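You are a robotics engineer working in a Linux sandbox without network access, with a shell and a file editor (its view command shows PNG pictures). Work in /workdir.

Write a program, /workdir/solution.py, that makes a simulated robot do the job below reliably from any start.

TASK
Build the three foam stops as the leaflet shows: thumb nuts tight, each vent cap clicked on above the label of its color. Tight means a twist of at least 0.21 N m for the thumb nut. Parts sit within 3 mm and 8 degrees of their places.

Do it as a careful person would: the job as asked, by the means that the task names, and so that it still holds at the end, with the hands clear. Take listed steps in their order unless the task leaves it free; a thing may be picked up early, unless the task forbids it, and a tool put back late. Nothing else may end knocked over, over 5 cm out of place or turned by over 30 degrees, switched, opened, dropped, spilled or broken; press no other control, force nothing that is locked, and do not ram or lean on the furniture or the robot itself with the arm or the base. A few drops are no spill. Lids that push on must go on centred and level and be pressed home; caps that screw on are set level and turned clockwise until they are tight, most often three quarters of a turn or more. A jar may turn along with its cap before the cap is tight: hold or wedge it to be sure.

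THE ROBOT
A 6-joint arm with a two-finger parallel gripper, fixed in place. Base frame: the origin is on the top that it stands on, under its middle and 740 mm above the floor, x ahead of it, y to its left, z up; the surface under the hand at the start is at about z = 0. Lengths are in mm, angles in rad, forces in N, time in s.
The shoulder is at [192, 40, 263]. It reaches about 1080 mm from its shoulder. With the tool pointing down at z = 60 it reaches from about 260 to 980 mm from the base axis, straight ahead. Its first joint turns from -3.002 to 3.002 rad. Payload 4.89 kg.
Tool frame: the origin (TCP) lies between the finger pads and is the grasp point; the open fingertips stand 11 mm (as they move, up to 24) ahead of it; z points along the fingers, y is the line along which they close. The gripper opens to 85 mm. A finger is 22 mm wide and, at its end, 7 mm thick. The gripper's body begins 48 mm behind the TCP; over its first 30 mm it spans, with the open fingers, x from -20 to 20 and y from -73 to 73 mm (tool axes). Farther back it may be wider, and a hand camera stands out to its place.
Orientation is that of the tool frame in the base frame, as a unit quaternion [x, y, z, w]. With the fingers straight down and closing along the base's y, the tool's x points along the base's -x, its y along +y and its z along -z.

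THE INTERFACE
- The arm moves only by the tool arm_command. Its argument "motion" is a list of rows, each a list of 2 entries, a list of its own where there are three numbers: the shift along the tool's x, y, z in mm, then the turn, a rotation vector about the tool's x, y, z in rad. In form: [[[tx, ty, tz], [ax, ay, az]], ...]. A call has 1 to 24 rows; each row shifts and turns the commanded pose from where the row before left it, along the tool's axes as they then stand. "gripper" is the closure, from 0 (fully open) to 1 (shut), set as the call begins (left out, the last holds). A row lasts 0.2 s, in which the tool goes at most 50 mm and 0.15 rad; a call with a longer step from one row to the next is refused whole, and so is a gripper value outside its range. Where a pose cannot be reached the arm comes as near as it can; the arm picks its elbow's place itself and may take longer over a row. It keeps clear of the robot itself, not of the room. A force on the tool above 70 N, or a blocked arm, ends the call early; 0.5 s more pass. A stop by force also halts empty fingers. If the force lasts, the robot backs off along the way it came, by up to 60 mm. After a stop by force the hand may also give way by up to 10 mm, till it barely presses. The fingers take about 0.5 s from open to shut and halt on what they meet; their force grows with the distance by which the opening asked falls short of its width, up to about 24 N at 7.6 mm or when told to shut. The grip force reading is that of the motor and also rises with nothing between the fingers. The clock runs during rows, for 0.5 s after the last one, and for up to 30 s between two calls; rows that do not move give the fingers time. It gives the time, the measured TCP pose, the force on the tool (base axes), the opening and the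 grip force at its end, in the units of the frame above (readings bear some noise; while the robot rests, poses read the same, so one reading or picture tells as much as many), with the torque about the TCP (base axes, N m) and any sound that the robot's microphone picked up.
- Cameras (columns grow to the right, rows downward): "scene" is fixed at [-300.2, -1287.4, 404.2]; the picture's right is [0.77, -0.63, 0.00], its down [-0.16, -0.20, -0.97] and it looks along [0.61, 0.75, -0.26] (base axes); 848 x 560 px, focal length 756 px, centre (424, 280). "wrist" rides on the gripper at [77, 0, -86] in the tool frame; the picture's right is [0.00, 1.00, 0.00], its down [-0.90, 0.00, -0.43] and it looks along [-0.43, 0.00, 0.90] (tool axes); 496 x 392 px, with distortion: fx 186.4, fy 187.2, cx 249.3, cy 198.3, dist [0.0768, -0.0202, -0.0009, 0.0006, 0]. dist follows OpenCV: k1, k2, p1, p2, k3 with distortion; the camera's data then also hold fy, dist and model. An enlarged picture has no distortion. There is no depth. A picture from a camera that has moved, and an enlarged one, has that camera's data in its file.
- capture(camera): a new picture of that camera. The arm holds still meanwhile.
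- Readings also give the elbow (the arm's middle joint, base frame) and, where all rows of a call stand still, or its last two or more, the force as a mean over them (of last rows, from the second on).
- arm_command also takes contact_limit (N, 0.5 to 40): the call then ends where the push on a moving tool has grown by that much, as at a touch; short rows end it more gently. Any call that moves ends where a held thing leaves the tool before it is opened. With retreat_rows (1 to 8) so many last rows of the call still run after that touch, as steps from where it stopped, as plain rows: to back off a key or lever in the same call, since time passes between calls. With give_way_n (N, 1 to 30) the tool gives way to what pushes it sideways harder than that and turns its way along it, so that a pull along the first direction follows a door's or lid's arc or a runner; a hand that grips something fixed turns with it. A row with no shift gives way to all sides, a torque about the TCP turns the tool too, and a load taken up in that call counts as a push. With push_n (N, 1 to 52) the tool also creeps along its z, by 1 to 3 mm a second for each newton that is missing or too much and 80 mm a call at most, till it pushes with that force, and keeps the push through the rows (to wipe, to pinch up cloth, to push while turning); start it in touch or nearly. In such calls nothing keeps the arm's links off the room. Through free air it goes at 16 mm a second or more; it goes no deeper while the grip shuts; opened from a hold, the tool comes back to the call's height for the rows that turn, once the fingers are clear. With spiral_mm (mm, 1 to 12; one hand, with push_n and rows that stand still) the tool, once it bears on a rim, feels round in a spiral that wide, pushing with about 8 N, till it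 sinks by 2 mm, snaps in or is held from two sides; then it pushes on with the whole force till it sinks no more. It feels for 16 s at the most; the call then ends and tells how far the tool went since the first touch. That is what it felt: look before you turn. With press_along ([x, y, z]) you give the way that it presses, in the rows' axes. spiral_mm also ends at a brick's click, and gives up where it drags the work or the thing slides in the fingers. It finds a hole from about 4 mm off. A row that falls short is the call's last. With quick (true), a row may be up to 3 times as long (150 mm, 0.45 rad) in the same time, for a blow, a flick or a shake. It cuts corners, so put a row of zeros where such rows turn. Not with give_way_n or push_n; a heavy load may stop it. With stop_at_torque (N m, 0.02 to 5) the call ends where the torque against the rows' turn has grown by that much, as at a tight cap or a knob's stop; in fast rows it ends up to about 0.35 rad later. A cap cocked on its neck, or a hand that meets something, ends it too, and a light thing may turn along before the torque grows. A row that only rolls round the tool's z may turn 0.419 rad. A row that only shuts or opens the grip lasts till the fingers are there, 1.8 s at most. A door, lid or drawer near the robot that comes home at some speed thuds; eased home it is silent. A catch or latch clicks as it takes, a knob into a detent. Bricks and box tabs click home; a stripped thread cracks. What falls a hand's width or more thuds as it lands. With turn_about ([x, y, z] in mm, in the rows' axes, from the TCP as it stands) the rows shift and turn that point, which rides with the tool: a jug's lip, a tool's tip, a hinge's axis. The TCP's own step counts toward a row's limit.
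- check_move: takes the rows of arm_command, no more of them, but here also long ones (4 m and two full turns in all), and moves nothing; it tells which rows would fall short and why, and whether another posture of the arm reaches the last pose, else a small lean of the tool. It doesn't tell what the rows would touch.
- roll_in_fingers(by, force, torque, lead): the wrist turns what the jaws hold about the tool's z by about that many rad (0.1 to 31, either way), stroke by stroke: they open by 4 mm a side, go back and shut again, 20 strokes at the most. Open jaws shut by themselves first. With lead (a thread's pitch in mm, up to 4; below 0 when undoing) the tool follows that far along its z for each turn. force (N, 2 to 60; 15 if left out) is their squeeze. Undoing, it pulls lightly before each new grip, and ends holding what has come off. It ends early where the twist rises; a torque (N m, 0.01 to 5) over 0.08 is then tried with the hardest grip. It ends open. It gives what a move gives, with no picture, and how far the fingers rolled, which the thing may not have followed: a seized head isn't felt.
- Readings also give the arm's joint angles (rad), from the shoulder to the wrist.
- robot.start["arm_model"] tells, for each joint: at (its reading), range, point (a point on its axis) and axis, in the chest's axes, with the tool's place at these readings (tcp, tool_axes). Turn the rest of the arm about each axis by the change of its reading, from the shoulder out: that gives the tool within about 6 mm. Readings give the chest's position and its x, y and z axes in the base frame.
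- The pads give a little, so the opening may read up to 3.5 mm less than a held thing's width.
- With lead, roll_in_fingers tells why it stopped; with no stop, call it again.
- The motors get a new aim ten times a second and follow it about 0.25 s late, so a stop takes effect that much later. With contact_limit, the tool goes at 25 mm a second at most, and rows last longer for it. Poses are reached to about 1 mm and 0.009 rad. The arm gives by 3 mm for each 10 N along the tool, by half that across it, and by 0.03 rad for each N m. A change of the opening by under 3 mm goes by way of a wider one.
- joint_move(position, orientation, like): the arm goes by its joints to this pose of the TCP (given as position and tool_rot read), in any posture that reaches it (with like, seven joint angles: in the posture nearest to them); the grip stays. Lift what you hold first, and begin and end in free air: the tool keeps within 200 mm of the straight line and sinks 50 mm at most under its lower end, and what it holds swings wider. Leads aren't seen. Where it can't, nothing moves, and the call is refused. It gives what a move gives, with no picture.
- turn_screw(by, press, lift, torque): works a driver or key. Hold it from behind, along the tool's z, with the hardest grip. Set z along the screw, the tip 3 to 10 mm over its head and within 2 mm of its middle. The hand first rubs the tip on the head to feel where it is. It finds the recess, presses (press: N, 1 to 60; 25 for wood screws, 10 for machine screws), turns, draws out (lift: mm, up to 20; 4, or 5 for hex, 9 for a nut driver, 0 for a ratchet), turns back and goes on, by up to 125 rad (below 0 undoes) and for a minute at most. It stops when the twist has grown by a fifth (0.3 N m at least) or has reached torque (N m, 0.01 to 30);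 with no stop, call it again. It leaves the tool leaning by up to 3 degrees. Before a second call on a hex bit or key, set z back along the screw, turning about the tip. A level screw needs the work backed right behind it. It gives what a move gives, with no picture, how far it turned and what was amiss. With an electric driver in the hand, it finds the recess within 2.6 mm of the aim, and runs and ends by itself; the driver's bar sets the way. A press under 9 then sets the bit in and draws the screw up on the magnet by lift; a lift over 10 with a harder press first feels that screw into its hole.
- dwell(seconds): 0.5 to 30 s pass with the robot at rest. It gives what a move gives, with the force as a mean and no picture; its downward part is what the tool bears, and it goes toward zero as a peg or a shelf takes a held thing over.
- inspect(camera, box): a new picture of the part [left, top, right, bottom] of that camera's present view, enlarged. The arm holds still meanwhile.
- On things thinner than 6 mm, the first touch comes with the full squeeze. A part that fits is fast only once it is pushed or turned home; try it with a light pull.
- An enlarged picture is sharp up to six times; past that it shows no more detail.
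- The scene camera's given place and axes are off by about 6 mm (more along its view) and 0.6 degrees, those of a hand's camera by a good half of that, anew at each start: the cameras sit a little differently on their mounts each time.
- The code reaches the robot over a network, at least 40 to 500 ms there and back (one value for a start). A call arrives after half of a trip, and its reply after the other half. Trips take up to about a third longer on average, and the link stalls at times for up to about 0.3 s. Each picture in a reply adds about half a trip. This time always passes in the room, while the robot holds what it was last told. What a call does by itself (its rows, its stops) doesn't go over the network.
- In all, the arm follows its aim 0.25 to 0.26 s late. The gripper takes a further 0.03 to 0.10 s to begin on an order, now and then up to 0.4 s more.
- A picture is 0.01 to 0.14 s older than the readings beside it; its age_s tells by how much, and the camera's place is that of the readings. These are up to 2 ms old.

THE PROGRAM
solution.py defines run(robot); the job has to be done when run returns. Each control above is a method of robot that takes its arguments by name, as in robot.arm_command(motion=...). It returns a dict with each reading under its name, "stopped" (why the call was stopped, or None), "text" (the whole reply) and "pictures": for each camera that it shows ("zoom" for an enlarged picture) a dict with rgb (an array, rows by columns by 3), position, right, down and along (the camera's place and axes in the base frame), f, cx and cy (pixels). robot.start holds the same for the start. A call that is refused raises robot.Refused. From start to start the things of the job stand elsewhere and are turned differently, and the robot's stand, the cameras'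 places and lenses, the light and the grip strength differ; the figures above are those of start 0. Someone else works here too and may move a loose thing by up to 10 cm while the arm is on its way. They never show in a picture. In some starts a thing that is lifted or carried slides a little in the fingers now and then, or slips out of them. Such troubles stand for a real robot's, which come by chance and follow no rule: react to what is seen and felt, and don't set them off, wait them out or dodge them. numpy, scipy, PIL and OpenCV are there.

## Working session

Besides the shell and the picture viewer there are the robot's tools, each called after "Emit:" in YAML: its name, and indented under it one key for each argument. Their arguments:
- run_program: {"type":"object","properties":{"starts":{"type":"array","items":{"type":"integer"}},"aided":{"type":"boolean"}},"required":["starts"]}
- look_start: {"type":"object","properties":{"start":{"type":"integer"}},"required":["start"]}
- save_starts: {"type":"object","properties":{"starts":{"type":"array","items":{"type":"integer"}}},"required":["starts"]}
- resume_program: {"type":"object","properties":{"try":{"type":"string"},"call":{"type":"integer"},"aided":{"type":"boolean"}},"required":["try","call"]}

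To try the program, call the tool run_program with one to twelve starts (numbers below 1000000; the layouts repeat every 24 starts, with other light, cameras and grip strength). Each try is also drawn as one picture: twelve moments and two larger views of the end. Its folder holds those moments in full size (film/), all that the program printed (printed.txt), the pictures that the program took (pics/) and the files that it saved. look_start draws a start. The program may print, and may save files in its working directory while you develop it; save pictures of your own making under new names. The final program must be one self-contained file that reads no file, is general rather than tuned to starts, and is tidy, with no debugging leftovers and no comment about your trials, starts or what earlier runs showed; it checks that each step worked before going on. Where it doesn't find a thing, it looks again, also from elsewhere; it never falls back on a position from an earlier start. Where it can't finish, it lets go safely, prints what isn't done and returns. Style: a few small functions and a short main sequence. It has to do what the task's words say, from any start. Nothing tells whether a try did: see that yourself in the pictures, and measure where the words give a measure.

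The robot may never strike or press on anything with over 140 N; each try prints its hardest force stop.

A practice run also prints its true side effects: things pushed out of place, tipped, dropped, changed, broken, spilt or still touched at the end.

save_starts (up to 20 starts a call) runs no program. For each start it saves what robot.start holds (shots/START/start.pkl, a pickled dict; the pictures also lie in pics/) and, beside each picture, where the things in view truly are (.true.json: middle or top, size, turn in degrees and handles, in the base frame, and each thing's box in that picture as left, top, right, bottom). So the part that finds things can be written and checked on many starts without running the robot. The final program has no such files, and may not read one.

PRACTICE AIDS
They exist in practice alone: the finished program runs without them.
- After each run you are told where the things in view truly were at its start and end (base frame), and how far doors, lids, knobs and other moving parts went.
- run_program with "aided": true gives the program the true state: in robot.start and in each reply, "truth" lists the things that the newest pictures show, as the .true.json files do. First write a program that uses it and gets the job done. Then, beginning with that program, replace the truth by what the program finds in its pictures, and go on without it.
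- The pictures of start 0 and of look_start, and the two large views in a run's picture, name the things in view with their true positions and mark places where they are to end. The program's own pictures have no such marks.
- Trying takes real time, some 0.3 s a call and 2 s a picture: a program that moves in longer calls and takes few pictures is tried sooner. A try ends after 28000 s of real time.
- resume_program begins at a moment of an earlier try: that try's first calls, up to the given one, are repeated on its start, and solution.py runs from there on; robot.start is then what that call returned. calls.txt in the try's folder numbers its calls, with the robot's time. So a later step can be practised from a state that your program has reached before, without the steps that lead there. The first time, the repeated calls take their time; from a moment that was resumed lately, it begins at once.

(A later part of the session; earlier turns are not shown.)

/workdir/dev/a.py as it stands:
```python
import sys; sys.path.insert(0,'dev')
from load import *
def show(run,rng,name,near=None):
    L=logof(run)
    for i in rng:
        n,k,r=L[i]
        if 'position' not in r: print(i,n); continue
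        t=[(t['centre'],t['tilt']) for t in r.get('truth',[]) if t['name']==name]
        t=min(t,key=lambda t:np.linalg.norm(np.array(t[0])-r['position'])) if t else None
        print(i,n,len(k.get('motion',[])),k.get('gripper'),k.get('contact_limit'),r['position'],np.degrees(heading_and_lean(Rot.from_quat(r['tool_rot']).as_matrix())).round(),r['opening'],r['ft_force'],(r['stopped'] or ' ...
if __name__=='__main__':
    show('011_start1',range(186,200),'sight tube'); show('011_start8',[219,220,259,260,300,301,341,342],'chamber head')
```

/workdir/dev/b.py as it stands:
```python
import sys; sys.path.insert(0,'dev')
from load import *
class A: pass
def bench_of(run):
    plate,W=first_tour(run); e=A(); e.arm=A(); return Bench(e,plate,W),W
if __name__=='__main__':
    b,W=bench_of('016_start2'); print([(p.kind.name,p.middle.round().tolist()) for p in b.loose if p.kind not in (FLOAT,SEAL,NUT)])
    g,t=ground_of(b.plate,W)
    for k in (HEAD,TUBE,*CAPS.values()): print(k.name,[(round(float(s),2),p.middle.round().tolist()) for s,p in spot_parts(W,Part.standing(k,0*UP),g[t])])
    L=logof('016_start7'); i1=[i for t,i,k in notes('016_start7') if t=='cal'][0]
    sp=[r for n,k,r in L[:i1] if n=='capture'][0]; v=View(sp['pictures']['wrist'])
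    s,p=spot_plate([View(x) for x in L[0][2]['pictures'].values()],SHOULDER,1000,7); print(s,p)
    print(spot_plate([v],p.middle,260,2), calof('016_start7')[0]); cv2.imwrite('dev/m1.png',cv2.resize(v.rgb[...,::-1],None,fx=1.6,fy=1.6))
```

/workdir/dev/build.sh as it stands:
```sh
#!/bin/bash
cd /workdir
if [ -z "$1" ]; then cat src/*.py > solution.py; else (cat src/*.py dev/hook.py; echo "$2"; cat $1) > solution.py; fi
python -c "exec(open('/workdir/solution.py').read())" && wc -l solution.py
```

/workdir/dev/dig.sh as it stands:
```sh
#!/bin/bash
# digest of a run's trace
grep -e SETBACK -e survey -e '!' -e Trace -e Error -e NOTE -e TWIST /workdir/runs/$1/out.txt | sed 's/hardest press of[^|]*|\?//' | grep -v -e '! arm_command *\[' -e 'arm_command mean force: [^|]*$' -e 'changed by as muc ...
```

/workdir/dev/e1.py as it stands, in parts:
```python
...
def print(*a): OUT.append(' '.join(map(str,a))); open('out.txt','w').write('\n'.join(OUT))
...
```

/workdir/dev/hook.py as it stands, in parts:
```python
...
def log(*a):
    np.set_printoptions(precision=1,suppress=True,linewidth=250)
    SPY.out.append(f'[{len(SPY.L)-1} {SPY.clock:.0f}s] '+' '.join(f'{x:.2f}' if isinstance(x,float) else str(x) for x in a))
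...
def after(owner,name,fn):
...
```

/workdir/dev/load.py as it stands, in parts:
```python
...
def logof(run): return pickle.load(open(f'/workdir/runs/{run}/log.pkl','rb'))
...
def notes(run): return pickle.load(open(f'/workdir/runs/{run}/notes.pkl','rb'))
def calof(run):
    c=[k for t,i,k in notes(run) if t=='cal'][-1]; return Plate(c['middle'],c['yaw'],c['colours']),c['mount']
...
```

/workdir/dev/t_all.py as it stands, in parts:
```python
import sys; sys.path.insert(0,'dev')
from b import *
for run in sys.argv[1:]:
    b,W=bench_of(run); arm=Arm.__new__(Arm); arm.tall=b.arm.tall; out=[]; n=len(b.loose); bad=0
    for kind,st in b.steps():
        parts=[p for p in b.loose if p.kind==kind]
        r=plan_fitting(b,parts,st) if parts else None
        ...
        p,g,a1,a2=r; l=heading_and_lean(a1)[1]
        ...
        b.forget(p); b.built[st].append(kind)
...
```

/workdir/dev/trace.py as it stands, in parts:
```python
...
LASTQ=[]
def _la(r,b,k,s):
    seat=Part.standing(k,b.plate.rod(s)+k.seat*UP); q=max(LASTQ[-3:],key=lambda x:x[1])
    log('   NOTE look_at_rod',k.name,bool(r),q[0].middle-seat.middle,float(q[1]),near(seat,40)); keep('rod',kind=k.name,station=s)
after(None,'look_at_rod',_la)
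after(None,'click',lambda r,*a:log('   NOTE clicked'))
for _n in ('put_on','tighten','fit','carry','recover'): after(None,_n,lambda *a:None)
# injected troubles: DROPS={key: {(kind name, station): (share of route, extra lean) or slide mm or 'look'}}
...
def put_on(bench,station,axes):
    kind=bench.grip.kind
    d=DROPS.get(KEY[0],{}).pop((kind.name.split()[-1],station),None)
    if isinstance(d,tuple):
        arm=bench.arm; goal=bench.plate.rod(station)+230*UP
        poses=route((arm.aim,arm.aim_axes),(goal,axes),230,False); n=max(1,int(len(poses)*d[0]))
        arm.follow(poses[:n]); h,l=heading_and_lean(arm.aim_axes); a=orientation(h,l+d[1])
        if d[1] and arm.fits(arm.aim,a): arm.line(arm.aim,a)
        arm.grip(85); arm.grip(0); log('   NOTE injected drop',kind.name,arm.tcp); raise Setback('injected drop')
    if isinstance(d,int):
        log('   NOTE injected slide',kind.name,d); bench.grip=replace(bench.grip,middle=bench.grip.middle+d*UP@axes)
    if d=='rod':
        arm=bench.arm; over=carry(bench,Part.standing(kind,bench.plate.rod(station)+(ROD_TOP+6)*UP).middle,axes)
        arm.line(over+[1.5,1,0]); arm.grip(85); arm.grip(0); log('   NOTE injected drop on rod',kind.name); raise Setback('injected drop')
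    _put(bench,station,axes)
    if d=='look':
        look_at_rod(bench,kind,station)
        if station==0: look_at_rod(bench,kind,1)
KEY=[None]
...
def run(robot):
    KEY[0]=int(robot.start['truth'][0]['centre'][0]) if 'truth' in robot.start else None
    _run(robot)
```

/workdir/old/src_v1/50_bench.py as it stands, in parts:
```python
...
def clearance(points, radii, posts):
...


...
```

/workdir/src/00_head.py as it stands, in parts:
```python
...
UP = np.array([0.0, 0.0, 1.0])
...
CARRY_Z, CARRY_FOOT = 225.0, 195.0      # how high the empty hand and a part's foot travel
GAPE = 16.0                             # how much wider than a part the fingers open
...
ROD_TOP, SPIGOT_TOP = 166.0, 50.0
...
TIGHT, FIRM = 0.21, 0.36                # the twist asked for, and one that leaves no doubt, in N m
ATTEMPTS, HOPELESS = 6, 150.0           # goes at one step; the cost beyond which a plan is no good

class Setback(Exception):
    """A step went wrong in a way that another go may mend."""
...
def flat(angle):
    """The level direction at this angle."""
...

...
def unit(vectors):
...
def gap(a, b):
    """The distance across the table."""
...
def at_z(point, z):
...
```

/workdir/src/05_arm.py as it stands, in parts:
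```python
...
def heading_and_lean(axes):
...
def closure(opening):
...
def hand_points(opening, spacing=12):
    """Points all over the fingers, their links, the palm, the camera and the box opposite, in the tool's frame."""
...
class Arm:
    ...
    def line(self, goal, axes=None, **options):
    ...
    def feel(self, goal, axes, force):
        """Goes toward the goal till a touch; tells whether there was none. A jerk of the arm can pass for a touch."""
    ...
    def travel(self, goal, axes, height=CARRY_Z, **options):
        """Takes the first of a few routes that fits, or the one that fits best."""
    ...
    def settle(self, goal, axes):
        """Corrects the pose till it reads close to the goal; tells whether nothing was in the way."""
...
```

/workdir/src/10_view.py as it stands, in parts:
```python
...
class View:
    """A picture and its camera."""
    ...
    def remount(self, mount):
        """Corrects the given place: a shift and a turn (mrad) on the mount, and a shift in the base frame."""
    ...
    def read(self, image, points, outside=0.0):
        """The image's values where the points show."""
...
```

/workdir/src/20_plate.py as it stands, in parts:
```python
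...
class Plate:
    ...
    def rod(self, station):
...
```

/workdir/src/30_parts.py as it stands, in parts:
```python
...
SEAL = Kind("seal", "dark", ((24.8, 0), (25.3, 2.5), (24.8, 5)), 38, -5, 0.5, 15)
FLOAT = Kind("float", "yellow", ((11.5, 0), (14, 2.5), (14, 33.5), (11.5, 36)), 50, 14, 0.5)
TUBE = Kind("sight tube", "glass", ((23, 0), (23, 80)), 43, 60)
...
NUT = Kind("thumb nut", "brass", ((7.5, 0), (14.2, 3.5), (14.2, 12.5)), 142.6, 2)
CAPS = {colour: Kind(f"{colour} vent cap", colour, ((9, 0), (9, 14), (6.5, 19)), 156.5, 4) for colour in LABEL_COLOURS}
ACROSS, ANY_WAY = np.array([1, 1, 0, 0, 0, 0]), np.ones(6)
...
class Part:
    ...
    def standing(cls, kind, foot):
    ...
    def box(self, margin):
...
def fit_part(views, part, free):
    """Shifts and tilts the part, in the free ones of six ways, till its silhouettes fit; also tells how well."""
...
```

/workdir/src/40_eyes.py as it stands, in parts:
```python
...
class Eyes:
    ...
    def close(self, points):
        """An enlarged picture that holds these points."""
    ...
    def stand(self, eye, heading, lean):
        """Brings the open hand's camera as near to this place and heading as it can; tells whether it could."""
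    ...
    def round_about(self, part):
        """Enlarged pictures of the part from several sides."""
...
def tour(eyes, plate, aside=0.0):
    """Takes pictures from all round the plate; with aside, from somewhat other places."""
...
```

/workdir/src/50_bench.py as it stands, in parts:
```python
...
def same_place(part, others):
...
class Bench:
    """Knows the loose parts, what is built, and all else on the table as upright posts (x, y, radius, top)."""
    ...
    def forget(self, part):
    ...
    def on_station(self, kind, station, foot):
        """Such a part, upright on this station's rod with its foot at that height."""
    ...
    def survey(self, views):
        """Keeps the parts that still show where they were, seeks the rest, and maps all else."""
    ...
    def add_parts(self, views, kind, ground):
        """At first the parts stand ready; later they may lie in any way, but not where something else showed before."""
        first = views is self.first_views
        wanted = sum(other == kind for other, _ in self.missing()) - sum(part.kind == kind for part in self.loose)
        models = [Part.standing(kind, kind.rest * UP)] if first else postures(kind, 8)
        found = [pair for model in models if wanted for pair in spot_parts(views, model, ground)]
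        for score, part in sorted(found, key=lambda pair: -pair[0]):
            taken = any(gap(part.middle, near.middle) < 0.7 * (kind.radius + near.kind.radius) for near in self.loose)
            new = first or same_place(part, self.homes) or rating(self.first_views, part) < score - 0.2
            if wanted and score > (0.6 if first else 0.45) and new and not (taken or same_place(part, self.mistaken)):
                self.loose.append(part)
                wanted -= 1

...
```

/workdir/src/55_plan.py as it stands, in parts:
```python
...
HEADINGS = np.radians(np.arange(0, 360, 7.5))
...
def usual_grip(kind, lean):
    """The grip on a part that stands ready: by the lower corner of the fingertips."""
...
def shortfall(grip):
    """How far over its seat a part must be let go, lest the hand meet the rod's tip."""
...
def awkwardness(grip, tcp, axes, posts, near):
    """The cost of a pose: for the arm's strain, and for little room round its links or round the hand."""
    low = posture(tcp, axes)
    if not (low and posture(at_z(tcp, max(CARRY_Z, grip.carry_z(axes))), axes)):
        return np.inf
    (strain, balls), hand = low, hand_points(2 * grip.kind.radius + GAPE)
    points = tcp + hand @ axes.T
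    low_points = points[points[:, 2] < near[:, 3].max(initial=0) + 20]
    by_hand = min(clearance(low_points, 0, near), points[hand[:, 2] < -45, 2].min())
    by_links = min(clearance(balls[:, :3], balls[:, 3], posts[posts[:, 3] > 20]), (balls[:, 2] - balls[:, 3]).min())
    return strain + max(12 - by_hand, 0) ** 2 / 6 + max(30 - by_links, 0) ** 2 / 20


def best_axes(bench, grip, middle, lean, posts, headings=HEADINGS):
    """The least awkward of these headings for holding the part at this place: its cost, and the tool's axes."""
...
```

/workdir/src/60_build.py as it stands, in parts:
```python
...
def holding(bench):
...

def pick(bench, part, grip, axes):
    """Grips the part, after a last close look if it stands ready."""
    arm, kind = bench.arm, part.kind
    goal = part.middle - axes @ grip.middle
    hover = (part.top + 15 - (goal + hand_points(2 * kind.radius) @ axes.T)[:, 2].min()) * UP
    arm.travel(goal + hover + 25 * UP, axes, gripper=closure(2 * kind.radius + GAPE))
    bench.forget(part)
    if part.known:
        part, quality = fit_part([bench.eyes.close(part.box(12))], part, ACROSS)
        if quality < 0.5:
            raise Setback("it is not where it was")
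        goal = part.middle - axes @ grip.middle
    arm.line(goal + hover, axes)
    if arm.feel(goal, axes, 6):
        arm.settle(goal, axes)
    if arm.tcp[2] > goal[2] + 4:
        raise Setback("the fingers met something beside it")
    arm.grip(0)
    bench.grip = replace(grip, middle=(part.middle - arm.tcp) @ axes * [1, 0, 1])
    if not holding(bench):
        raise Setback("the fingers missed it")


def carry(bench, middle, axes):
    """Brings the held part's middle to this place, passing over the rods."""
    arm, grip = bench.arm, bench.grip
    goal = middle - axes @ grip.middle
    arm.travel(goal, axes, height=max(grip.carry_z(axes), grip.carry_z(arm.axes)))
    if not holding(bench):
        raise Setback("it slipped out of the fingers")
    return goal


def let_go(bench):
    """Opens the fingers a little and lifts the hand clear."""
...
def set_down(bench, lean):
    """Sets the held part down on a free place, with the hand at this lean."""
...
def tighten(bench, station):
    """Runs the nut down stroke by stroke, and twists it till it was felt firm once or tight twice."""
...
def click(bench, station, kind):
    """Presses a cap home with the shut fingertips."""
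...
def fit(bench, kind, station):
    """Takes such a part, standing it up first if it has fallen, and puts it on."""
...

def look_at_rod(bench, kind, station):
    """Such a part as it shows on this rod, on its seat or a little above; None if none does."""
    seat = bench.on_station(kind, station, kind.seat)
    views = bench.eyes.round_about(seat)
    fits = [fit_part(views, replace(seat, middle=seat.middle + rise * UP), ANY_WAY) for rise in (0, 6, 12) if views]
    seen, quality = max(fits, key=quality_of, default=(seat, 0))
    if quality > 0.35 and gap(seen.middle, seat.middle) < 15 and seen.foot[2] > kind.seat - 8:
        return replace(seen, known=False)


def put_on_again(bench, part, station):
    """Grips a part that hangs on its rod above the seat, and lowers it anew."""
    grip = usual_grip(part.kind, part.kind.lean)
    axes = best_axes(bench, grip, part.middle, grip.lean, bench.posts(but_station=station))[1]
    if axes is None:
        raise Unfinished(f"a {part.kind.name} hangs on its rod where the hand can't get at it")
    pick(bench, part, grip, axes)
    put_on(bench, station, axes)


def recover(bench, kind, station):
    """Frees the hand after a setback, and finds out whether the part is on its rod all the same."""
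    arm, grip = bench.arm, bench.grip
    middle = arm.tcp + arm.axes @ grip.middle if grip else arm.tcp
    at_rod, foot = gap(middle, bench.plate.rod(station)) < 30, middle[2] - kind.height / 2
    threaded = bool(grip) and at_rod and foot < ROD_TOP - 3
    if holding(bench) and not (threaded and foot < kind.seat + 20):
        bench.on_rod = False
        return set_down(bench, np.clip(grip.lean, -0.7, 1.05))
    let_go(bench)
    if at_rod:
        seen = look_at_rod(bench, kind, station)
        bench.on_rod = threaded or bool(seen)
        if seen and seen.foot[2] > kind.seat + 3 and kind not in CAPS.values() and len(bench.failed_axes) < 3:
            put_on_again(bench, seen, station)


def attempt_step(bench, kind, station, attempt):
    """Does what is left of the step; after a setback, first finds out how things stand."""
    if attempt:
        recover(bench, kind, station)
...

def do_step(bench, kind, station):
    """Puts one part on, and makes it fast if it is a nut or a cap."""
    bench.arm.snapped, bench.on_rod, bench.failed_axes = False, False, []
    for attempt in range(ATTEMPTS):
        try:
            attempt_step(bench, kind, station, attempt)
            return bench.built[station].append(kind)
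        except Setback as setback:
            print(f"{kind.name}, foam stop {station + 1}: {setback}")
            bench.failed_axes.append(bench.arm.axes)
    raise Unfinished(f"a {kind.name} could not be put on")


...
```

```bash
cd /workdir && cat > dev/ed.py <<'E'
def sub(p,*pairs):
    p='/workdir/src/'+p; s=open(p).read()
    for a,b in pairs:
        assert s.count(a)==1,(p,a,s.count(a))
        s=s.replace(a,b)
    open(p,'w').write(s)
def between(p,a,b):
    s=open('/workdir/src/'+p).read(); i=s.index(a); return s[i:s.index(b,i)]
E
python - <<'E'
import sys; sys.path.insert(0,'dev')
from ed import *
sub('00_head.py',("ATTEMPTS, HOPELESS = 6, 150.0           #","ATTEMPTS, HOPELESS = 10, 150.0          #"))
sub('55_plan.py',('''    return strain + max(12 - by_hand, 0) ** 2 / 6 + max(30 - by_links, 0) ** 2 / 20
''','''    if min(by_hand, by_links) < -5:
        return np.inf
    return strain + max(12 - by_hand, 0) ** 2 / 6 + max(30 - by_links, 0) ** 2 / 20
'''))
sub('50_bench.py',('''        for score, part in sorted(found, key=lambda pair: -pair[0]):''','''        for score, part in sorted(found, key=lambda pair: same_place(pair[1], self.mistaken) - pair[0]):'''),
(''' and new and not (taken or same_place(part, self.mistaken)):''',''' and new and not taken:'''))
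p='60_build.py'
sub(p,(between(p,'def pick(','def carry('),'''def hover_height(bench, part, goal, axes):
    """How far over its goal the open hand is still clear of the part and of all that stands near."""
    hand, posts = goal + hand_points(2 * part.kind.radius + GAPE) @ axes.T, bench.posts(but_part=part)
    near, height = posts[gap(posts[:, :3], goal) - posts[:, 2] < 220], part.top + 15 - hand[:, 2].min()
    while clearance(hand + height * UP, 0, near) < 8:
        height += 10
    return height


def pick(bench, part, grip, axes):
    """Grips the part, after a last close look if it stands ready."""
    arm, goal = bench.arm, part.middle - axes @ grip.middle
    hover = hover_height(bench, part, goal, axes) * UP
    arm.travel(goal + hover + 25 * UP, axes, gripper=closure(2 * part.kind.radius + GAPE))
    bench.forget(part)
    if part.known:
        part, quality = fit_part([bench.eyes.close(part.box(12))], part, ACROSS)
        if quality < 0.5:
            raise Setback("it is not where it was")
        goal = part.middle - axes @ grip.middle
    arm.line(goal + hover, axes)
    if arm.feel(goal, axes, 6):
        arm.settle(goal, axes)
    if arm.tcp[2] > goal[2] + 4:
        raise Setback("the fingers met something beside it")
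    arm.grip(0)
    bench.grip = replace(grip, middle=(part.middle - arm.tcp) @ axes * [1, 0, 1])
    if not holding(bench):
        raise Setback("the fingers missed it")


'''),
(between(p,'def look_at_rod(','def do_step('),'''def look_at_rod(bench, kind, station):
    """Such a part as it shows on this rod, on its seat or hanging above; None if none does."""
    seat = bench.on_station(kind, station, kind.seat)
    views = bench.eyes.round_about(seat)
    guesses = [replace(seat, middle=seat.middle + rise * UP) for rise in (0, 6, 12)]
    for size, way in product((0.5, 1), flat(HEADINGS[::6])) if kind == SEAL else ():
        guesses.append(Part(kind, seat.middle + size * (11 * UP + 15 * way), unit(UP + size * way / 2)))
    seen, quality = max((fit_part(views, guess, ANY_WAY) for guess in guesses if views), key=quality_of, default=(0, 0))
    if quality > 0.4 and gap(seen.middle, seat.middle) < 22 and seen.middle[2] > seat.middle[2] - 8:
        return seen


def square_up(bench, kind, station):
    """Shuts the fingers about the rod from two sides, so that a part that hangs there drops onto its seat."""
    arm, grip, headings = bench.arm, usual_grip(kind, kind.lean * 1.4), HEADINGS
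    middle, posts = bench.on_station(kind, station, kind.seat).middle, bench.posts(but_station=station)
    for _ in range(2):
        axes = best_axes(bench, grip, middle, grip.lean, posts, headings)[1]
        if axes is not None:
            goal = middle - axes @ grip.middle
            arm.travel(at_z(goal, CARRY_Z), axes, gripper=0.0)
            if arm.feel(goal, axes, 6):
                arm.grip(0)
            let_go(bench)
            headings = heading_and_lean(axes)[0] + np.array([-1.8, -1.6, -1.3, 1.3, 1.6, 1.8])


def check_seat(bench, kind, station):
    """Tells whether such a part shows on this rod; if it hangs above its seat, sees to that."""
    seen = look_at_rod(bench, kind, station)
    if seen and seen.middle[2] > kind.seat + kind.height / 2 + 3:
        bench.on_rod = True
        square_up(bench, kind, station)
        raise Setback("it hung above its seat")
    return bool(seen)


def recover(bench, kind, station):
    """Frees the hand after a setback, and finds out whether the part is on its rod all the same."""
    arm, grip = bench.arm, bench.grip
    middle = arm.tcp + arm.axes @ grip.middle if grip else arm.tcp
    at_rod, foot = gap(middle, bench.plate.rod(station)) < 30, middle[2] - kind.height / 2
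    threaded = bool(grip) and at_rod and foot < ROD_TOP - 3
    if holding(bench) and not (threaded and foot < kind.seat + 20):
        return set_down(bench, np.clip(grip.lean, -0.7, 1.05))
    let_go(bench)
    if at_rod:
        bench.on_rod = check_seat(bench, kind, station) or threaded


def attempt_step(bench, kind, station, attempt):
    """Does what is left of the step; after a setback, first finds out how things stand."""
    if attempt:
        recover(bench, kind, station)
    if attempt and not bench.on_rod:
        bench.survey(list(tour(bench.eyes, bench.plate, 0.15 * (attempt % 4 - 1))))
    if not bench.on_rod:
        fit(bench, kind, station)
        bench.on_rod = True
        if kind == SEAL:    # it can tip in the fingers unfelt
            check_seat(bench, kind, station)
    if kind == NUT:
        tighten(bench, station)
    if kind in CAPS.values() and not bench.arm.snapped:
        click(bench, station, kind)


'''))
E
dev/build.sh; cat > /tmp/q.py <<'E'
import sys; sys.path.insert(0,'dev')
from b import *
for run in ['018_start28','017_start4','017_start5']:
    L=logof(run); plate,mount=calof(run)
    for t,i,k in notes(run):
        if t=='rod' and k['kind']=='seal':
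            V=[View(L[j][2]['pictures']['zoom']).remount(mount) for j in [j for j in range(i-14,i+1) if L[j][0]=='inspect'][-3:]]
            b=Bench.__new__(Bench); b.plate=plate; b.eyes=A(); b.eyes.round_about=lambda p:V
            Q=[]; f0=fit_part
            def fp(*a): r=f0(*a); Q.append(r); return r
            globals_=look_at_rod.__globals__; globals_['fit_part']=fp
            s=look_at_rod(b,SEAL,k['station']); globals_['fit_part']=f0
            seat=b.on_station(SEAL,k['station'],38).middle; p,q=max(Q,key=quality_of)
            T=min([np.array(t['centre'])-seat for t in L[i][2]['truth'] if t['name']=='chamber seal'],key=np.linalg.norm)
            print(run,bool(s),p.middle-seat,p.axis*10,round(q,2),round(Q[0][1],2),'true',T)
b,W=bench_of('018_start28')
for st in range(3):
  for kind in (SEAL,TUBE):
    g=usual_grip(kind,kind.lean*1.4); m=b.on_station(kind,st,kind.seat).middle
    c,a=best_axes(b,g,m,g.lean,b.posts(but_station=st)); h=heading_and_lean(a)[0]
    print(kind.name,shortfall(g),c,np.degrees(h),best_axes(b,g,m,g.lean,b.posts(but_station=st),h+np.array([-1.8, -1.6, -1.3, 1.3, 1.6, 1.8]))[0])
E
python /tmp/q.py
```

```text
1296 solution.py
018_start28 True [-0.2 -8.7  5.6] [-0.1 -5.1  8.6] 0.63 0.39 true [ -0.4 -10.    7.4]
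017_start4 True [-0.   0.4 -0.2] [-0.1  0.  10. ] 0.88 0.87 true [-0.4  0.4  0.4]
017_start4 False [-1.  -3.4  3.1] [-0.2  1.1  9.9] 0.34 0.33 true [-69.7  69.7   0.4]
017_start4 True [-0.3  0.3 -0.6] [-0.1  0.1 10. ] 0.89 0.88 true [-0.7  0.7  0.4]
017_start5 True [ 0.8  0.1 -0.4] [-0.2  0.2 10. ] 0.83 0.83 true [ 1.4 -0.2  0.3]
017_start5 False [-1.6  0.5  0.7] [-2.  -1.8  9.6] 0.28 0.21 true [-67.9  69.1   0.3]
017_start5 True [ 0.5 -0.2 -0.6] [-0.   0.2 10. ] 0.86 0.86 true [ 0.9 -0.6  0.3]
seal 0.3465760536583673 0.27068925045258246 67.5 0.7970564008359143
sight tube 0 0.020742028270798532 135.0 0.4125913050625347
seal 0.3465760536583673 0.2573740144154133 -157.5 50.48606649066144
sight tube 0 0.017146866178814796 135.0 0.4161864671545185
seal 0.3465760536583673 0.008974432648251545 135.0 0.3079814994453033
sight tube 0 0.01460715807069283 135.0 0.4187261752626405
```

```bash
cd /workdir && python - <<'E'
import sys; sys.path.insert(0,'dev')
from ed import *
p='60_build.py'
sub(p,(between(p,'def square_up(','def check_seat('),'''def square_up(bench, kind, station):
    """Shuts the fingers about the rod from two sides, so that a part that hangs there drops onto its seat."""
    arm, grip = bench.arm, usual_grip(kind, kind.lean * 1.4)
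    middle, posts = bench.on_station(kind, station, kind.seat).middle, bench.posts(but_station=station)
    for diagonal in bench.plate.yaw + np.radians([45, -45]):
        axes = best_axes(bench, grip, middle, grip.lean, posts, diagonal + np.radians([-15, 0, 15, 165, 180, 195]))[1]
        if axes is not None:
            goal = middle - axes @ grip.middle
            arm.travel(at_z(goal, CARRY_Z), axes, gripper=0.0)
            if arm.feel(goal, axes, 6):
                arm.grip(0)
            let_go(bench)


'''),("quality > 0.4 and","quality > 0.45 and"))
E
dev/build.sh; cat > /tmp/q.py <<'E'
import sys; sys.path.insert(0,'dev')
from b import *
for run in ['018_start24','018_start25','018_start27','018_start28','018_start31','018_start34','016_start6','016_start9']:
  plate,_=calof(run); b=Bench.__new__(Bench); b.plate=plate; b.fixed=[k for t,i,k in notes(run) if t=='survey'][0]['fixed']; b.loose=[]; b.failed_axes=[]; out=[]
  for kind in (SEAL,TUBE):
   b.built=[[SEAL,FLOAT,TUBE] if kind==TUBE else [SEAL]]*3
   for st in range(3):
    g=usual_grip(kind,kind.lean*1.4); m=b.on_station(kind,st,kind.seat).middle
    out.append([round(min(999,best_axes(b,g,m,g.lean,b.posts(but_station=st),plate.yaw+np.radians(d+np.array([-15, 0, 15, 165, 180, 195])))[0])) for d in (45,-45)])
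  print(run,out)
E
python /tmp/q.py; (python dev/t_all.py 018_start24 018_start25 018_start27 018_start28 & python dev/t_all.py 018_start31 018_start32 018_start34 016_start11; wait)
```

```text
1295 solution.py
018_start24 [[1, 1], [1, 1], [0, 0], [0, 0], [0, 0], [0, 0]]
018_start25 [[1, 1], [1, 1], [0, 0], [0, 0], [0, 0], [0, 0]]
018_start27 [[1, 0], [1, 1], [0, 0], [0, 0], [0, 0], [0, 0]]
018_start28 [[1, 1], [1, 1], [0, 0], [0, 0], [0, 0], [0, 0]]
018_start31 [[1, 1], [1, 1], [0, 0], [0, 0], [0, 0], [0, 0]]
018_start34 [[0, 0], [1, 1], [0, 1], [0, 0], [0, 0], [0, 0]]
016_start6 [[1, 0], [1, 1], [0, 0], [0, 0], [0, 0], [0, 0]]
016_start9 [[1, 0], [1, 1], [0, 0], [0, 0], [0, 0], [0, 0]]
018_start31 18
018_start24 18
018_start32 18 hea:15/0
018_start25 18
018_start34 18
018_start27 18
016_start11 18 flo:9/0
018_start28 18
```

```bash
cd /workdir && python - <<'E'
s=open('dev/trace.py').read()
s=s.replace("""    if d=='rod':
        arm=bench.arm; over=carry(bench,Part.standing(kind,bench.plate.rod(station)+(ROD_TOP+6)*UP).middle,axes)
        arm.line(over+[1.5,1,0]);""","""    if isinstance(d,float):
        log('   NOTE injected side slide',kind.name,d); bench.grip=replace(bench.grip,middle=bench.grip.middle+d*flat(heading_and_lean(axes)[0])@axes)
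    if d in ('rod','hang'):
        arm=bench.arm; over=carry(bench,Part.standing(kind,bench.plate.rod(station)+(ROD_TOP+6)*UP).middle,axes)
        if d=='hang': arm.line(over-75*UP+[0,0,0],contact_limit=8); over=arm.aim+([5,6,0] if kind==SEAL else [2,2,0])
        arm.line(over+[1.5,1,0]);""")
s=s.replace("""    KEY[0]=int(robot.start['truth'][0]['centre'][0]) if 'truth' in robot.start else None""","""    KEY[0]=next((k for k in DROPS if 'truth' in robot.start and abs(robot.start['truth'][0]['centre'][0]-k)<2.5),None)""")
s=s.replace("q=max(LASTQ[-3:],key=lambda x:x[1])","q=max(LASTQ[-(19 if k==SEAL else 3):],key=lambda x:x[1])")
s=s.replace("after(None,'click'","after(None,'square_up',lambda r,b,k,s:log('   NOTE squared up'))\nafter(None,'click'")
s=s.replace("('put_on','tighten','fit','carry','recover')","('put_on','tighten','fit','carry','recover','check_seat')")
open('dev/trace.py','w').write(s)
E
cat > /tmp/line.py <<'E'
STRIP=0
K=('seal','float','tube','head','nut','cap')
DROPS={886:{('seal',0):'hang',('seal',1):'rod',('seal',2):5.0,('tube',0):'hang',('tube',1):'rod',('tube',2):5.0,('float',0):4.0,('head',0):4.0,('nut',0):3.0,('cap',0):3.0,('cap',1):'rod'},
 866:{('seal',0):-6.0,('seal',1):'hang',('tube',0):-5.0,('tube',1):'hang',('head',0):-5.0,('head',1):'rod',('cap',0):-3.0,**{(k,2):d for k,d in zip(K,(6,8,7,10,5,5))}},
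 321:{('head',0):(0.85,0.0),('head',1):(0.7,0.0),('head',2):(0.6,0.0),('nut',0):(0.8,0.0)},
 403:{('head',0):(0.9,0.0),('head',1):(0.75,0.0),('head',2):(0.8,0.0),('float',1):(0.85,0.0),('tube',1):(0.8,0.0),('cap',1):(0.8,0.0)}}
E
dev/build.sh dev/trace.py "$(cat /tmp/line.py)"
```

```text
1427 solution.py
```

Emit:
run_program:
  starts: [48,52,53,57,26,30]
  aided: true

```text
start 48: the program ran to its end; ended at 1820 s after 701 calls; force stops 0; side effects: none; picture: runs/019_start48/film.png
truly, at the start (base frame, mm): chamber seal middle [321.0, -804.0, 18.0], turned -92.0 degrees; float middle [352.0, -558.0, 18.0], turned -157.0 degrees; sight tube middle [71.0, -526.0, 40.0], turned 137.0 degrees; chamber head middle [37.0, -684.0, 11.0], turned -155.0 degrees; chamber seal middle [319.0, -874.0, 18.0], turned -92.0 degrees; float middle [340.0, -421.0, 18.0], turned -112.0 degrees; sight tube middle [152.0, -265.0, 40.0], turned -145.0 degrees; chamber head middle [181.0, -818.0, 11.0], turned 111.0 degrees; chamber seal middle [317.0, -944.0, 18.0], turned -92.0 degrees; float middle [253.0, -91.0, 18.0], turned 5.0 degrees; sight tube middle [458.0, -177.0, 40.0], turned -85.0 degrees; chamber head middle [276.0, -694.0, 11.0], turned -177.0 degrees; thumb nut middle [351.0, -713.0, 7.0], turned -94.0 degrees; orange vent cap middle [230.0, -293.0, 10.0], turned 150.0 degrees; thumb nut middle [125.0, -611.0, 7.0], turned -95.0 degrees; green vent cap middle [437.0, -476.0, 10.0], turned 66.0 degrees
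truly, at the end (base frame, mm): chamber seal middle [205.0, -402.0, 41.0], turned -160.0 degrees; float middle [204.0, -402.0, 68.0], turned -92.0 degrees; sight tube middle [205.0, -402.0, 83.0], turned 151.0 degrees; chamber head middle [205.0, -402.0, 126.0], turned -154.0 degrees; chamber seal middle [205.0, -500.0, 41.0], turned -169.0 degrees; float middle [206.0, -598.0, 68.0], turned -127.0 degrees; sight tube middle [205.0, -598.0, 83.0], turned -138.0 degrees; chamber head middle [218.0, -552.0, 23.0], turned 176.0 degrees; chamber seal middle [205.0, -598.0, 41.0], turned 43.0 degrees; float middle [205.0, -499.0, 68.0], turned 51.0 degrees; sight tube middle [205.0, -500.0, 83.0], turned -132.0 degrees; chamber head middle [229.0, -454.0, 15.0], turned 48.0 degrees; thumb nut middle [351.0, -713.0, 7.0], turned -94.0 degrees; orange vent cap middle [230.0, -293.0, 10.0], turned 150.0 degrees; thumb nut middle [125.0, -611.0, 7.0], turned -95.0 degrees; green vent cap middle [437.0, -476.0, 10.0], turned 66.0 degrees
head, foam stop 1: injected drop
head, foam stop 2: injected drop
head, foam stop 2: none was found
head, foam stop 2: none was found
head, foam stop 2: none was found
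head, foam stop 2: none was found
head, foam stop 2: none was found
head, foam stop 2: none was found
head, foam stop 2: none was found
head, foam stop 2: none was found
head, foam stop 2: none was found
Stopped: a head could not be put on. Not done: head on foam stop 2, head on foam stop 3, thumb nut on foam stop 1, thumb nut on foam stop 2, thumb nut on foam stop 3, orange vent cap on foam stop 1, green vent cap on foam stop 2, red vent cap on foam stop 3.

start 52: the program ran to its end; ended at 1681 s after 794 calls; force stops 0; side effects: none; picture: runs/019_start52/film.png
truly, at the start (base frame, mm): chamber seal middle [886.0, -248.0, 18.0], turned -43.0 degrees; float middle [445.0, -398.0, 18.0], turned 138.0 degrees; sight tube middle [397.0, -345.0, 40.0], turned -56.0 degrees; chamber head middle [696.0, -184.0, 11.0], turned -89.0 degrees; chamber seal middle [937.0, -296.0, 18.0], turned -43.0 degrees; float middle [420.0, -39.0, 18.0], turned -67.0 degrees; sight tube middle [323.0, -172.0, 40.0], turned 173.0 degrees; chamber head middle [776.0, -363.0, 11.0], turned -45.0 degrees; chamber seal middle [988.0, -344.0, 18.0], turned -43.0 degrees; float middle [372.0, 62.0, 18.0], turned -60.0 degrees; sight tube middle [541.0, -108.0, 40.0], turned 145.0 degrees; chamber head middle [581.0, -574.0, 11.0], turned -113.0 degrees; thumb nut middle [521.0, -427.0, 7.0], turned 139.0 degrees; orange vent cap middle [385.0, -416.0, 10.0], turned 58.0 degrees; thumb nut middle [657.0, -118.0, 7.0], turned -110.0 degrees; green vent cap middle [615.0, -93.0, 10.0], turned 80.0 degrees
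truly, at the end (base frame, mm): chamber seal middle [639.0, -348.0, 40.0], turned 26.0 degrees; float middle [501.0, -209.0, 68.0], turned -139.0 degrees; sight tube middle [639.0, -349.0, 83.0], turned -40.0 degrees; chamber head middle [570.0, -279.0, 126.0], turned -104.0 degrees; chamber seal middle [500.0, -210.0, 40.0], turned -177.0 degrees; float middle [639.0, -349.0, 68.0], turned -78.0 degrees; sight tube middle [500.0, -210.0, 83.0], turned -169.0 degrees; chamber head middle [500.0, -210.0, 126.0], turned -46.0 degrees; chamber seal middle [570.0, -279.0, 40.0], turned -152.0 degrees; float middle [570.0, -279.0, 68.0], turned -28.0 degrees; sight tube middle [570.0, -279.0, 83.0], turned 146.0 degrees; chamber head middle [639.0, -349.0, 126.0], turned -97.0 degrees; thumb nut middle [500.0, -210.0, 143.0], turned 117.0 degrees; orange vent cap middle [500.0, -210.0, 166.0], turned 80.0 degrees; thumb nut middle [569.0, -279.0, 143.0], turned -172.0 degrees; green vent cap middle [569.0, -279.0, 166.0], turned 34.0 degrees
seal, foam stop 1: injected drop
seal, foam stop 1: it hung above its seat
seal, foam stop 1: it hung above its seat
seal, foam stop 2: injected drop
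seal, foam stop 3: it hung above its seat
sight tube, foam stop 1: injected drop
sight tube, foam stop 2: injected drop
head, foam stop 1: it did not go all the way on
thumb nut, foam stop 1: it did not go all the way on
green vent cap, foam stop 2: injected drop
The three foam stops are built.

start 53: the program ran to its end; ended at 1464 s after 711 calls; force stops 2, the hardest at 70 N; side effects: none; picture: runs/019_start53/film.png
truly, at the start (base frame, mm): chamber seal middle [866.0, -275.0, 18.0], turned -49.0 degrees; float middle [326.0, -310.0, 18.0], turned 96.0 degrees; sight tube middle [261.0, -159.0, 40.0], turned -67.0 degrees; chamber head middle [427.0, -292.0, 11.0], turned 113.0 degrees; chamber seal middle [912.0, -328.0, 18.0], turned -49.0 degrees; float middle [394.0, 138.0, 18.0], turned -26.0 degrees; sight tube middle [596.0, -168.0, 40.0], turned -80.0 degrees; chamber head middle [537.0, -525.0, 11.0], turned 63.0 degrees; chamber seal middle [957.0, -381.0, 18.0], turned -49.0 degrees; float middle [359.0, -96.0, 18.0], turned -123.0 degrees; sight tube middle [488.0, -71.0, 40.0], turned -126.0 degrees; chamber head middle [730.0, -286.0, 11.0], turned -162.0 degrees; thumb nut middle [687.0, -145.0, 7.0], turned 104.0 degrees; orange vent cap middle [433.0, -97.0, 10.0], turned -33.0 degrees; thumb nut middle [536.0, -426.0, 7.0], turned -7.0 degrees; green vent cap middle [648.0, -204.0, 10.0], turned 133.0 degrees
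truly, at the end (base frame, mm): chamber seal middle [500.0, -211.0, 40.0], turned 13.0 degrees; float middle [569.0, -280.0, 68.0], turned 179.0 degrees; sight tube middle [638.0, -349.0, 83.0], turned -72.0 degrees; chamber head middle [638.0, -349.0, 126.0], turned 158.0 degrees; chamber seal middle [569.0, -279.0, 40.0], turned 141.0 degrees; float middle [499.0, -209.0, 68.0], turned -4.0 degrees; sight tube middle [500.0, -210.0, 83.0], turned -95.0 degrees; chamber head middle [499.0, -210.0, 126.0], turned 78.0 degrees; chamber seal middle [639.0, -349.0, 40.0], turned 145.0 degrees; float middle [639.0, -348.0, 68.0], turned -120.0 degrees; sight tube middle [569.0, -279.0, 83.0], turned -158.0 degrees; chamber head middle [569.0, -279.0, 126.0], turned 174.0 degrees; thumb nut middle [639.0, -349.0, 143.0], turned 47.0 degrees; orange vent cap middle [500.0, -210.0, 166.0], turned -39.0 degrees; thumb nut middle [569.0, -279.0, 143.0], turned -29.0 degrees; green vent cap middle [569.0, -279.0, 166.0], turned 125.0 degrees
seal, foam stop 1: stopped in row 1: the force on the tool passed its limit at 70 N (the readings are from after the stop)
seal, foam stop 2: injected drop
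seal, foam stop 2: stopped in row 1: the force on the tool passed its limit at 70 N (the readings are from after the stop)
seal, foam stop 3: it did not go all the way on
float, foam stop 3: it did not go all the way on
sight tube, foam stop 2: injected drop
sight tube, foam stop 3: it is not where it was
sight tube, foam stop 3: it did not go all the way on
head, foam stop 2: injected drop
head, foam stop 3: it did not go all the way on
red vent cap, foam stop 3: it did not go all the way on
The three foam stops are built.

start 57: the program ran to its end; ended at 2748 s after 916 calls; force stops 0; side effects: fs head1 on the floor; picture: runs/019_start57/film.png
truly, at the start (base frame, mm): chamber seal middle [403.0, -603.0, 18.0], turned -68.0 degrees; float middle [112.0, -287.0, 18.0], turned -118.0 degrees; sight tube middle [51.0, -310.0, 40.0], turned 11.0 degrees; chamber head middle [451.0, -370.0, 11.0], turned -27.0 degrees; chamber seal middle [429.0, -668.0, 18.0], turned -68.0 degrees; float middle [255.0, -155.0, 18.0], turned 110.0 degrees; sight tube middle [367.0, -343.0, 40.0], turned 7.0 degrees; chamber head middle [319.0, -555.0, 11.0], turned -170.0 degrees; chamber seal middle [456.0, -733.0, 18.0], turned -68.0 degrees; float middle [426.0, -20.0, 18.0], turned 116.0 degrees; sight tube middle [419.0, -137.0, 40.0], turned 134.0 degrees; chamber head middle [572.0, -722.0, 11.0], turned -177.0 degrees; thumb nut middle [368.0, -417.0, 7.0], turned -133.0 degrees; orange vent cap middle [442.0, 28.0, 10.0], turned -15.0 degrees; thumb nut middle [91.0, -591.0, 7.0], turned -144.0 degrees; green vent cap middle [247.0, -38.0, 10.0], turned -42.0 degrees
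truly, at the end (base frame, mm): chamber seal middle [255.0, -251.0, 41.0], turned -14.0 degrees; float middle [254.0, -350.0, 68.0], turned 123.0 degrees; sight tube middle [255.0, -448.0, 83.0], turned -26.0 degrees; chamber head middle [255.0, -350.0, 126.0], turned -39.0 degrees; chamber seal middle [255.0, -350.0, 41.0], turned -8.0 degrees; float middle [255.0, -449.0, 68.0], turned 123.0 degrees; sight tube middle [255.0, -251.0, 83.0], turned 0.0 degrees; chamber seal middle [255.0, -448.0, 41.0], turned 51.0 degrees; float middle [255.0, -253.0, 68.0], turned 116.0 degrees; sight tube middle [255.0, -349.0, 83.0], turned -169.0 degrees; chamber head middle [255.0, -252.0, 126.0], turned 2.0 degrees; thumb nut middle [368.0, -418.0, 7.0], turned -133.0 degrees; orange vent cap middle [442.0, 28.0, 10.0], turned -15.0 degrees; thumb nut middle [91.0, -591.0, 7.0], turned -144.0 degrees; green vent cap middle [247.0, -38.0, 10.0], turned -42.0 degrees; thumb nut middle [183.0, -637.0, 7.0], turned 169.0 degrees
float, foam stop 2: injected drop
float, foam stop 3: it is not where it was
float, foam stop 3: it is not where it was
sight tube, foam stop 2: injected drop
head, foam stop 1: injected drop
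head, foam stop 2: injected drop
head, foam stop 3: none was found
head, foam stop 3: none was found
head, foam stop 3: none was found
head, foam stop 3: none was found
head, foam stop 3: none was found
head, foam stop 3: none was found
head, foam stop 3: none was found
head, foam stop 3: none was found
head, foam stop 3: none was found
head, foam stop 3: none was found
Stopped: a head could not be put on. Not done: head on foam stop 3, thumb nut on foam stop 1, thumb nut on foam stop 2, thumb nut on foam stop 3, orange vent cap on foam stop 1, green vent cap on foam stop 2, red vent cap on foam stop 3.

start 26: the program ran to its end; ended at 1220 s after 541 calls; force stops 0; side effects: none; picture: runs/019_start26/film.png
truly, at the start (base frame, mm): chamber seal middle [857.0, -205.0, 18.0], turned -46.0 degrees; float middle [389.0, 184.0, 18.0], turned -179.0 degrees; sight tube middle [702.0, -105.0, 40.0], turned 39.0 degrees; chamber head middle [718.0, -200.0, 11.0], turned 79.0 degrees; chamber seal middle [906.0, -255.0, 18.0], turned -46.0 degrees; float middle [339.0, -259.0, 18.0], turned -34.0 degrees; sight tube middle [433.0, 123.0, 40.0], turned -41.0 degrees; chamber head middle [831.0, -503.0, 11.0], turned 2.0 degrees; chamber seal middle [954.0, -306.0, 18.0], turned -46.0 degrees; float middle [390.0, -18.0, 18.0], turned -111.0 degrees; sight tube middle [277.0, -218.0, 40.0], turned 44.0 degrees; chamber head middle [777.0, -332.0, 11.0], turned 78.0 degrees; thumb nut middle [572.0, -428.0, 7.0], turned 63.0 degrees; orange vent cap middle [442.0, -309.0, 10.0], turned -140.0 degrees; thumb nut middle [1035.0, -339.0, 7.0], turned 143.0 degrees; green vent cap middle [633.0, -69.0, 10.0], turned 150.0 degrees
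truly, at the end (base frame, mm): chamber seal middle [500.0, -139.0, 40.0], turned 59.0 degrees; float middle [639.0, -278.0, 68.0], turned 84.0 degrees; sight tube middle [500.0, -139.0, 83.0], turned 24.0 degrees; chamber head middle [500.0, -139.0, 126.0], turned 70.0 degrees; chamber seal middle [639.0, -278.0, 40.0], turned 164.0 degrees; float middle [570.0, -209.0, 68.0], turned 49.0 degrees; sight tube middle [569.0, -208.0, 83.0], turned -78.0 degrees; chamber head middle [639.0, -278.0, 126.0], turned 153.0 degrees; chamber seal middle [569.0, -208.0, 40.0], turned -128.0 degrees; float middle [501.0, -139.0, 68.0], turned -58.0 degrees; sight tube middle [639.0, -278.0, 83.0], turned 75.0 degrees; chamber head middle [569.0, -209.0, 126.0], turned 78.0 degrees; thumb nut middle [500.0, -139.0, 143.0], turned 49.0 degrees; orange vent cap middle [500.0, -139.0, 166.0], turned -125.0 degrees; thumb nut middle [639.0, -278.0, 143.0], turned -112.0 degrees; green vent cap middle [569.0, -209.0, 166.0], turned 133.0 degrees
The three foam stops are built.

start 30: the program ran to its end; ended at 1169 s after 553 calls; force stops 0; side effects: none; picture: runs/019_start30/film.png
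truly, at the start (base frame, mm): chamber seal middle [645.0, -16.0, 18.0], turned -51.0 degrees; float middle [438.0, -229.0, 18.0], turned -154.0 degrees; sight tube middle [484.0, 70.0, 40.0], turned -144.0 degrees; chamber head middle [675.0, -272.0, 11.0], turned -12.0 degrees; chamber seal middle [689.0, -71.0, 18.0], turned -51.0 degrees; float middle [393.0, 200.0, 18.0], turned -53.0 degrees; sight tube middle [182.0, 123.0, 40.0], turned 56.0 degrees; chamber head middle [819.0, -320.0, 11.0], turned -31.0 degrees; chamber seal middle [733.0, -125.0, 18.0], turned -51.0 degrees; float middle [252.0, 82.0, 18.0], turned -95.0 degrees; sight tube middle [391.0, 308.0, 40.0], turned -1.0 degrees; chamber head middle [934.0, -145.0, 11.0], turned 134.0 degrees; thumb nut middle [606.0, -127.0, 7.0], turned 105.0 degrees; orange vent cap middle [493.0, 144.0, 10.0], turned 5.0 degrees; thumb nut middle [534.0, -3.0, 7.0], turned 127.0 degrees; green vent cap middle [359.0, 386.0, 10.0], turned 136.0 degrees
truly, at the end (base frame, mm): chamber seal middle [497.0, -137.0, 40.0], turned -44.0 degrees; float middle [428.0, -66.0, 68.0], turned -86.0 degrees; sight tube middle [428.0, -67.0, 83.0], turned -168.0 degrees; chamber head middle [359.0, 2.0, 126.0], turned -5.0 degrees; chamber seal middle [428.0, -67.0, 40.0], turned -13.0 degrees; float middle [358.0, 3.0, 68.0], turned -38.0 degrees; sight tube middle [497.0, -137.0, 83.0], turned 18.0 degrees; chamber head middle [428.0, -67.0, 126.0], turned -32.0 degrees; chamber seal middle [358.0, 3.0, 40.0], turned -7.0 degrees; float middle [497.0, -136.0, 68.0], turned -132.0 degrees; sight tube middle [358.0, 2.0, 83.0], turned -53.0 degrees; chamber head middle [497.0, -137.0, 126.0], turned 112.0 degrees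; thumb nut middle [497.0, -136.0, 143.0], turned -4.0 degrees; orange vent cap middle [359.0, 2.0, 166.0], turned -24.0 degrees; thumb nut middle [359.0, 2.0, 143.0], turned 78.0 degrees; green vent cap middle [428.0, -67.0, 166.0], turned 70.0 degrees
sight tube, foam stop 1: it is not where it was
The three foam stops are built.
```

```bash
cd /workdir; dev/dig.sh 019_start52 | grep -e NOTE -e SETB | grep -v SETBACK.fit.inj | cut -c1-125 | head -24; echo; python - <<'E'
import sys; sys.path.insert(0,'dev')
from a import *
L=logof('019_start53')
for i,(n,k,r) in enumerate(L):
    if 'limit at' in (r.get('stopped') or ''): show('019_start53',range(i-4,i+3),'chamber seal'); print()
E
```

```text
[87 216s] NOTE injected drop on rod seal
[98 244s] NOTE look_at_rod seal True [-6.3 10.5 5.3] 0.83 true-est [-5.9 10.3 4.8] tilt 31
[112 304s] NOTE squared up
[112 304s] SETBACK check_seat it hung above its seat
[124 336s] NOTE look_at_rod seal True [-4.7 11.8 4.9] 0.80 true-est [-4.9 11.3 4.8] tilt 33
[136 387s] NOTE squared up
[136 387s] SETBACK check_seat it hung above its seat
[146 407s] NOTE look_at_rod seal True [-0.2 0.4 -0.5] 0.84 true-est [ 0.1 0.3 -0.2] tilt 0
[158 432s] NOTE injected drop on rod seal
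[169 458s] NOTE look_at_rod seal True [0.6 0.8 0. ] 0.81 true-est [ 0.7 0.6 -0.2] tilt 0
[176 476s] NOTE injected side slide seal 5.00
[194 515s] NOTE look_at_rod seal True [ 4.3 -3.9 7.2] 0.76 true-est [ 4.3 -4.2 6.8] tilt 20
[204 549s] NOTE squared up
[204 549s] SETBACK check_seat it hung above its seat
[214 570s] NOTE look_at_rod seal True [ 0.1 1.3 -0.1] 0.80 true-est [ 0.3 0.8 -0.2] tilt 0
[222 588s] NOTE injected side slide float 4.00
[269 687s] NOTE injected drop on rod sight tube
[279 710s] NOTE look_at_rod sight tube True [ 0.4 0.4 -0.3] 0.61 true-est [ 0.1 0.3 -0.7] tilt 0
[291 733s] NOTE injected drop on rod sight tube
[301 756s] NOTE look_at_rod sight tube True [ 0.4 0.5 -0.4] 0.71 true-est [ 0.7 0.6 -0.7] tilt 0
[309 771s] NOTE injected side slide sight tube 5.00
[322 797s] NOTE injected side slide head 4.00
[336 827s] SETBACK sink it did not go all the way on
[339 835s] NOTE letting go true-est [ 0.8 -0.8 2.3] tilt 11

99 arm_command 24 0.0 None [341.1, -242.6, 225.2] [166.  23.] 85.2 [-0.8, 0.1, -1.2]  ([492.0, -208.0, 48.0], 22)
100 arm_command 24 0.0 None [433.0, -135.1, 225.4] [63. 35.] 85.2 [-0.3, -0.3, 0.3]  ([492.0, -208.0, 48.0], 22)
101 arm_command 12 0.0 None [492.6, -211.4, 224.7] [15. 40.] 85.2 [0.6, 0.6, 0.6]  ([492.0, -208.0, 48.0], 22)
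102 arm_command 4 None 6 [496.1, -211.5, 56.3] [15. 40.] 85.2 [-1.0, 0.2, -0.4]  ([492.0, -208.0, 48.0], 22)
103 arm_command 1 1.0 None [495.8, -211.0, 56.4] [15. 40.] 53.3 [3.0, 3.4, -0.2] stopped in row 1: th ([500.0, -211.0, 41.0], 0)
104 arm_command 1 0.23176470588235298 None [495.6, -211.0, 56.2] [15. 40.] 65.1 [0.4, -0.1, -0.1]  ([500.0, -211.0, 41.0], 0)
105 arm_command 4 None None [493.5, -211.1, 224.3] [15. 40.] 65.1 [0.5, 1.3, -0.9]  ([500.0, -211.0, 41.0], 0)

136 arm_command 24 0.0 None [409.4, -301.0, 225.1] [161.  23.] 85.3 [-0.2, 0.1, 0.2]  ([500.0, -211.0, 41.0], 0)
137 arm_command 24 0.0 None [516.0, -211.6, 226.1] [55. 35.] 85.3 [-0.1, -0.8, -0.4]  ([500.0, -211.0, 41.0], 0)
138 arm_command 10 0.0 None [563.4, -281.1, 224.5] [15. 40.] 85.3 [-0.2, 0.5, -0.3]  ([579.0, -271.0, 46.0], 32)
139 arm_command 4 None 6 [564.3, -280.9, 55.8] [15. 40.] 85.3 [0.6, -0.3, -0.4]  ([579.0, -271.0, 46.0], 32)
140 arm_command 1 1.0 None [564.0, -280.5, 56.1] [15. 40.] 53.0 [1.2, 0.7, -2.0] stopped in row 1: th ([569.0, -279.0, 43.0], 1)
141 arm_command 1 0.23529411764705888 None [564.1, -280.4, 55.8] [15. 40.] 65.1 [0.4, 1.1, -0.1]  ([569.0, -279.0, 41.0], 0)
142 arm_command 4 None None [562.7, -281.1, 224.6] [15. 40.] 65.1 [0.2, -0.4, 0.0]  ([569.0, -279.0, 41.0], 0)
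```

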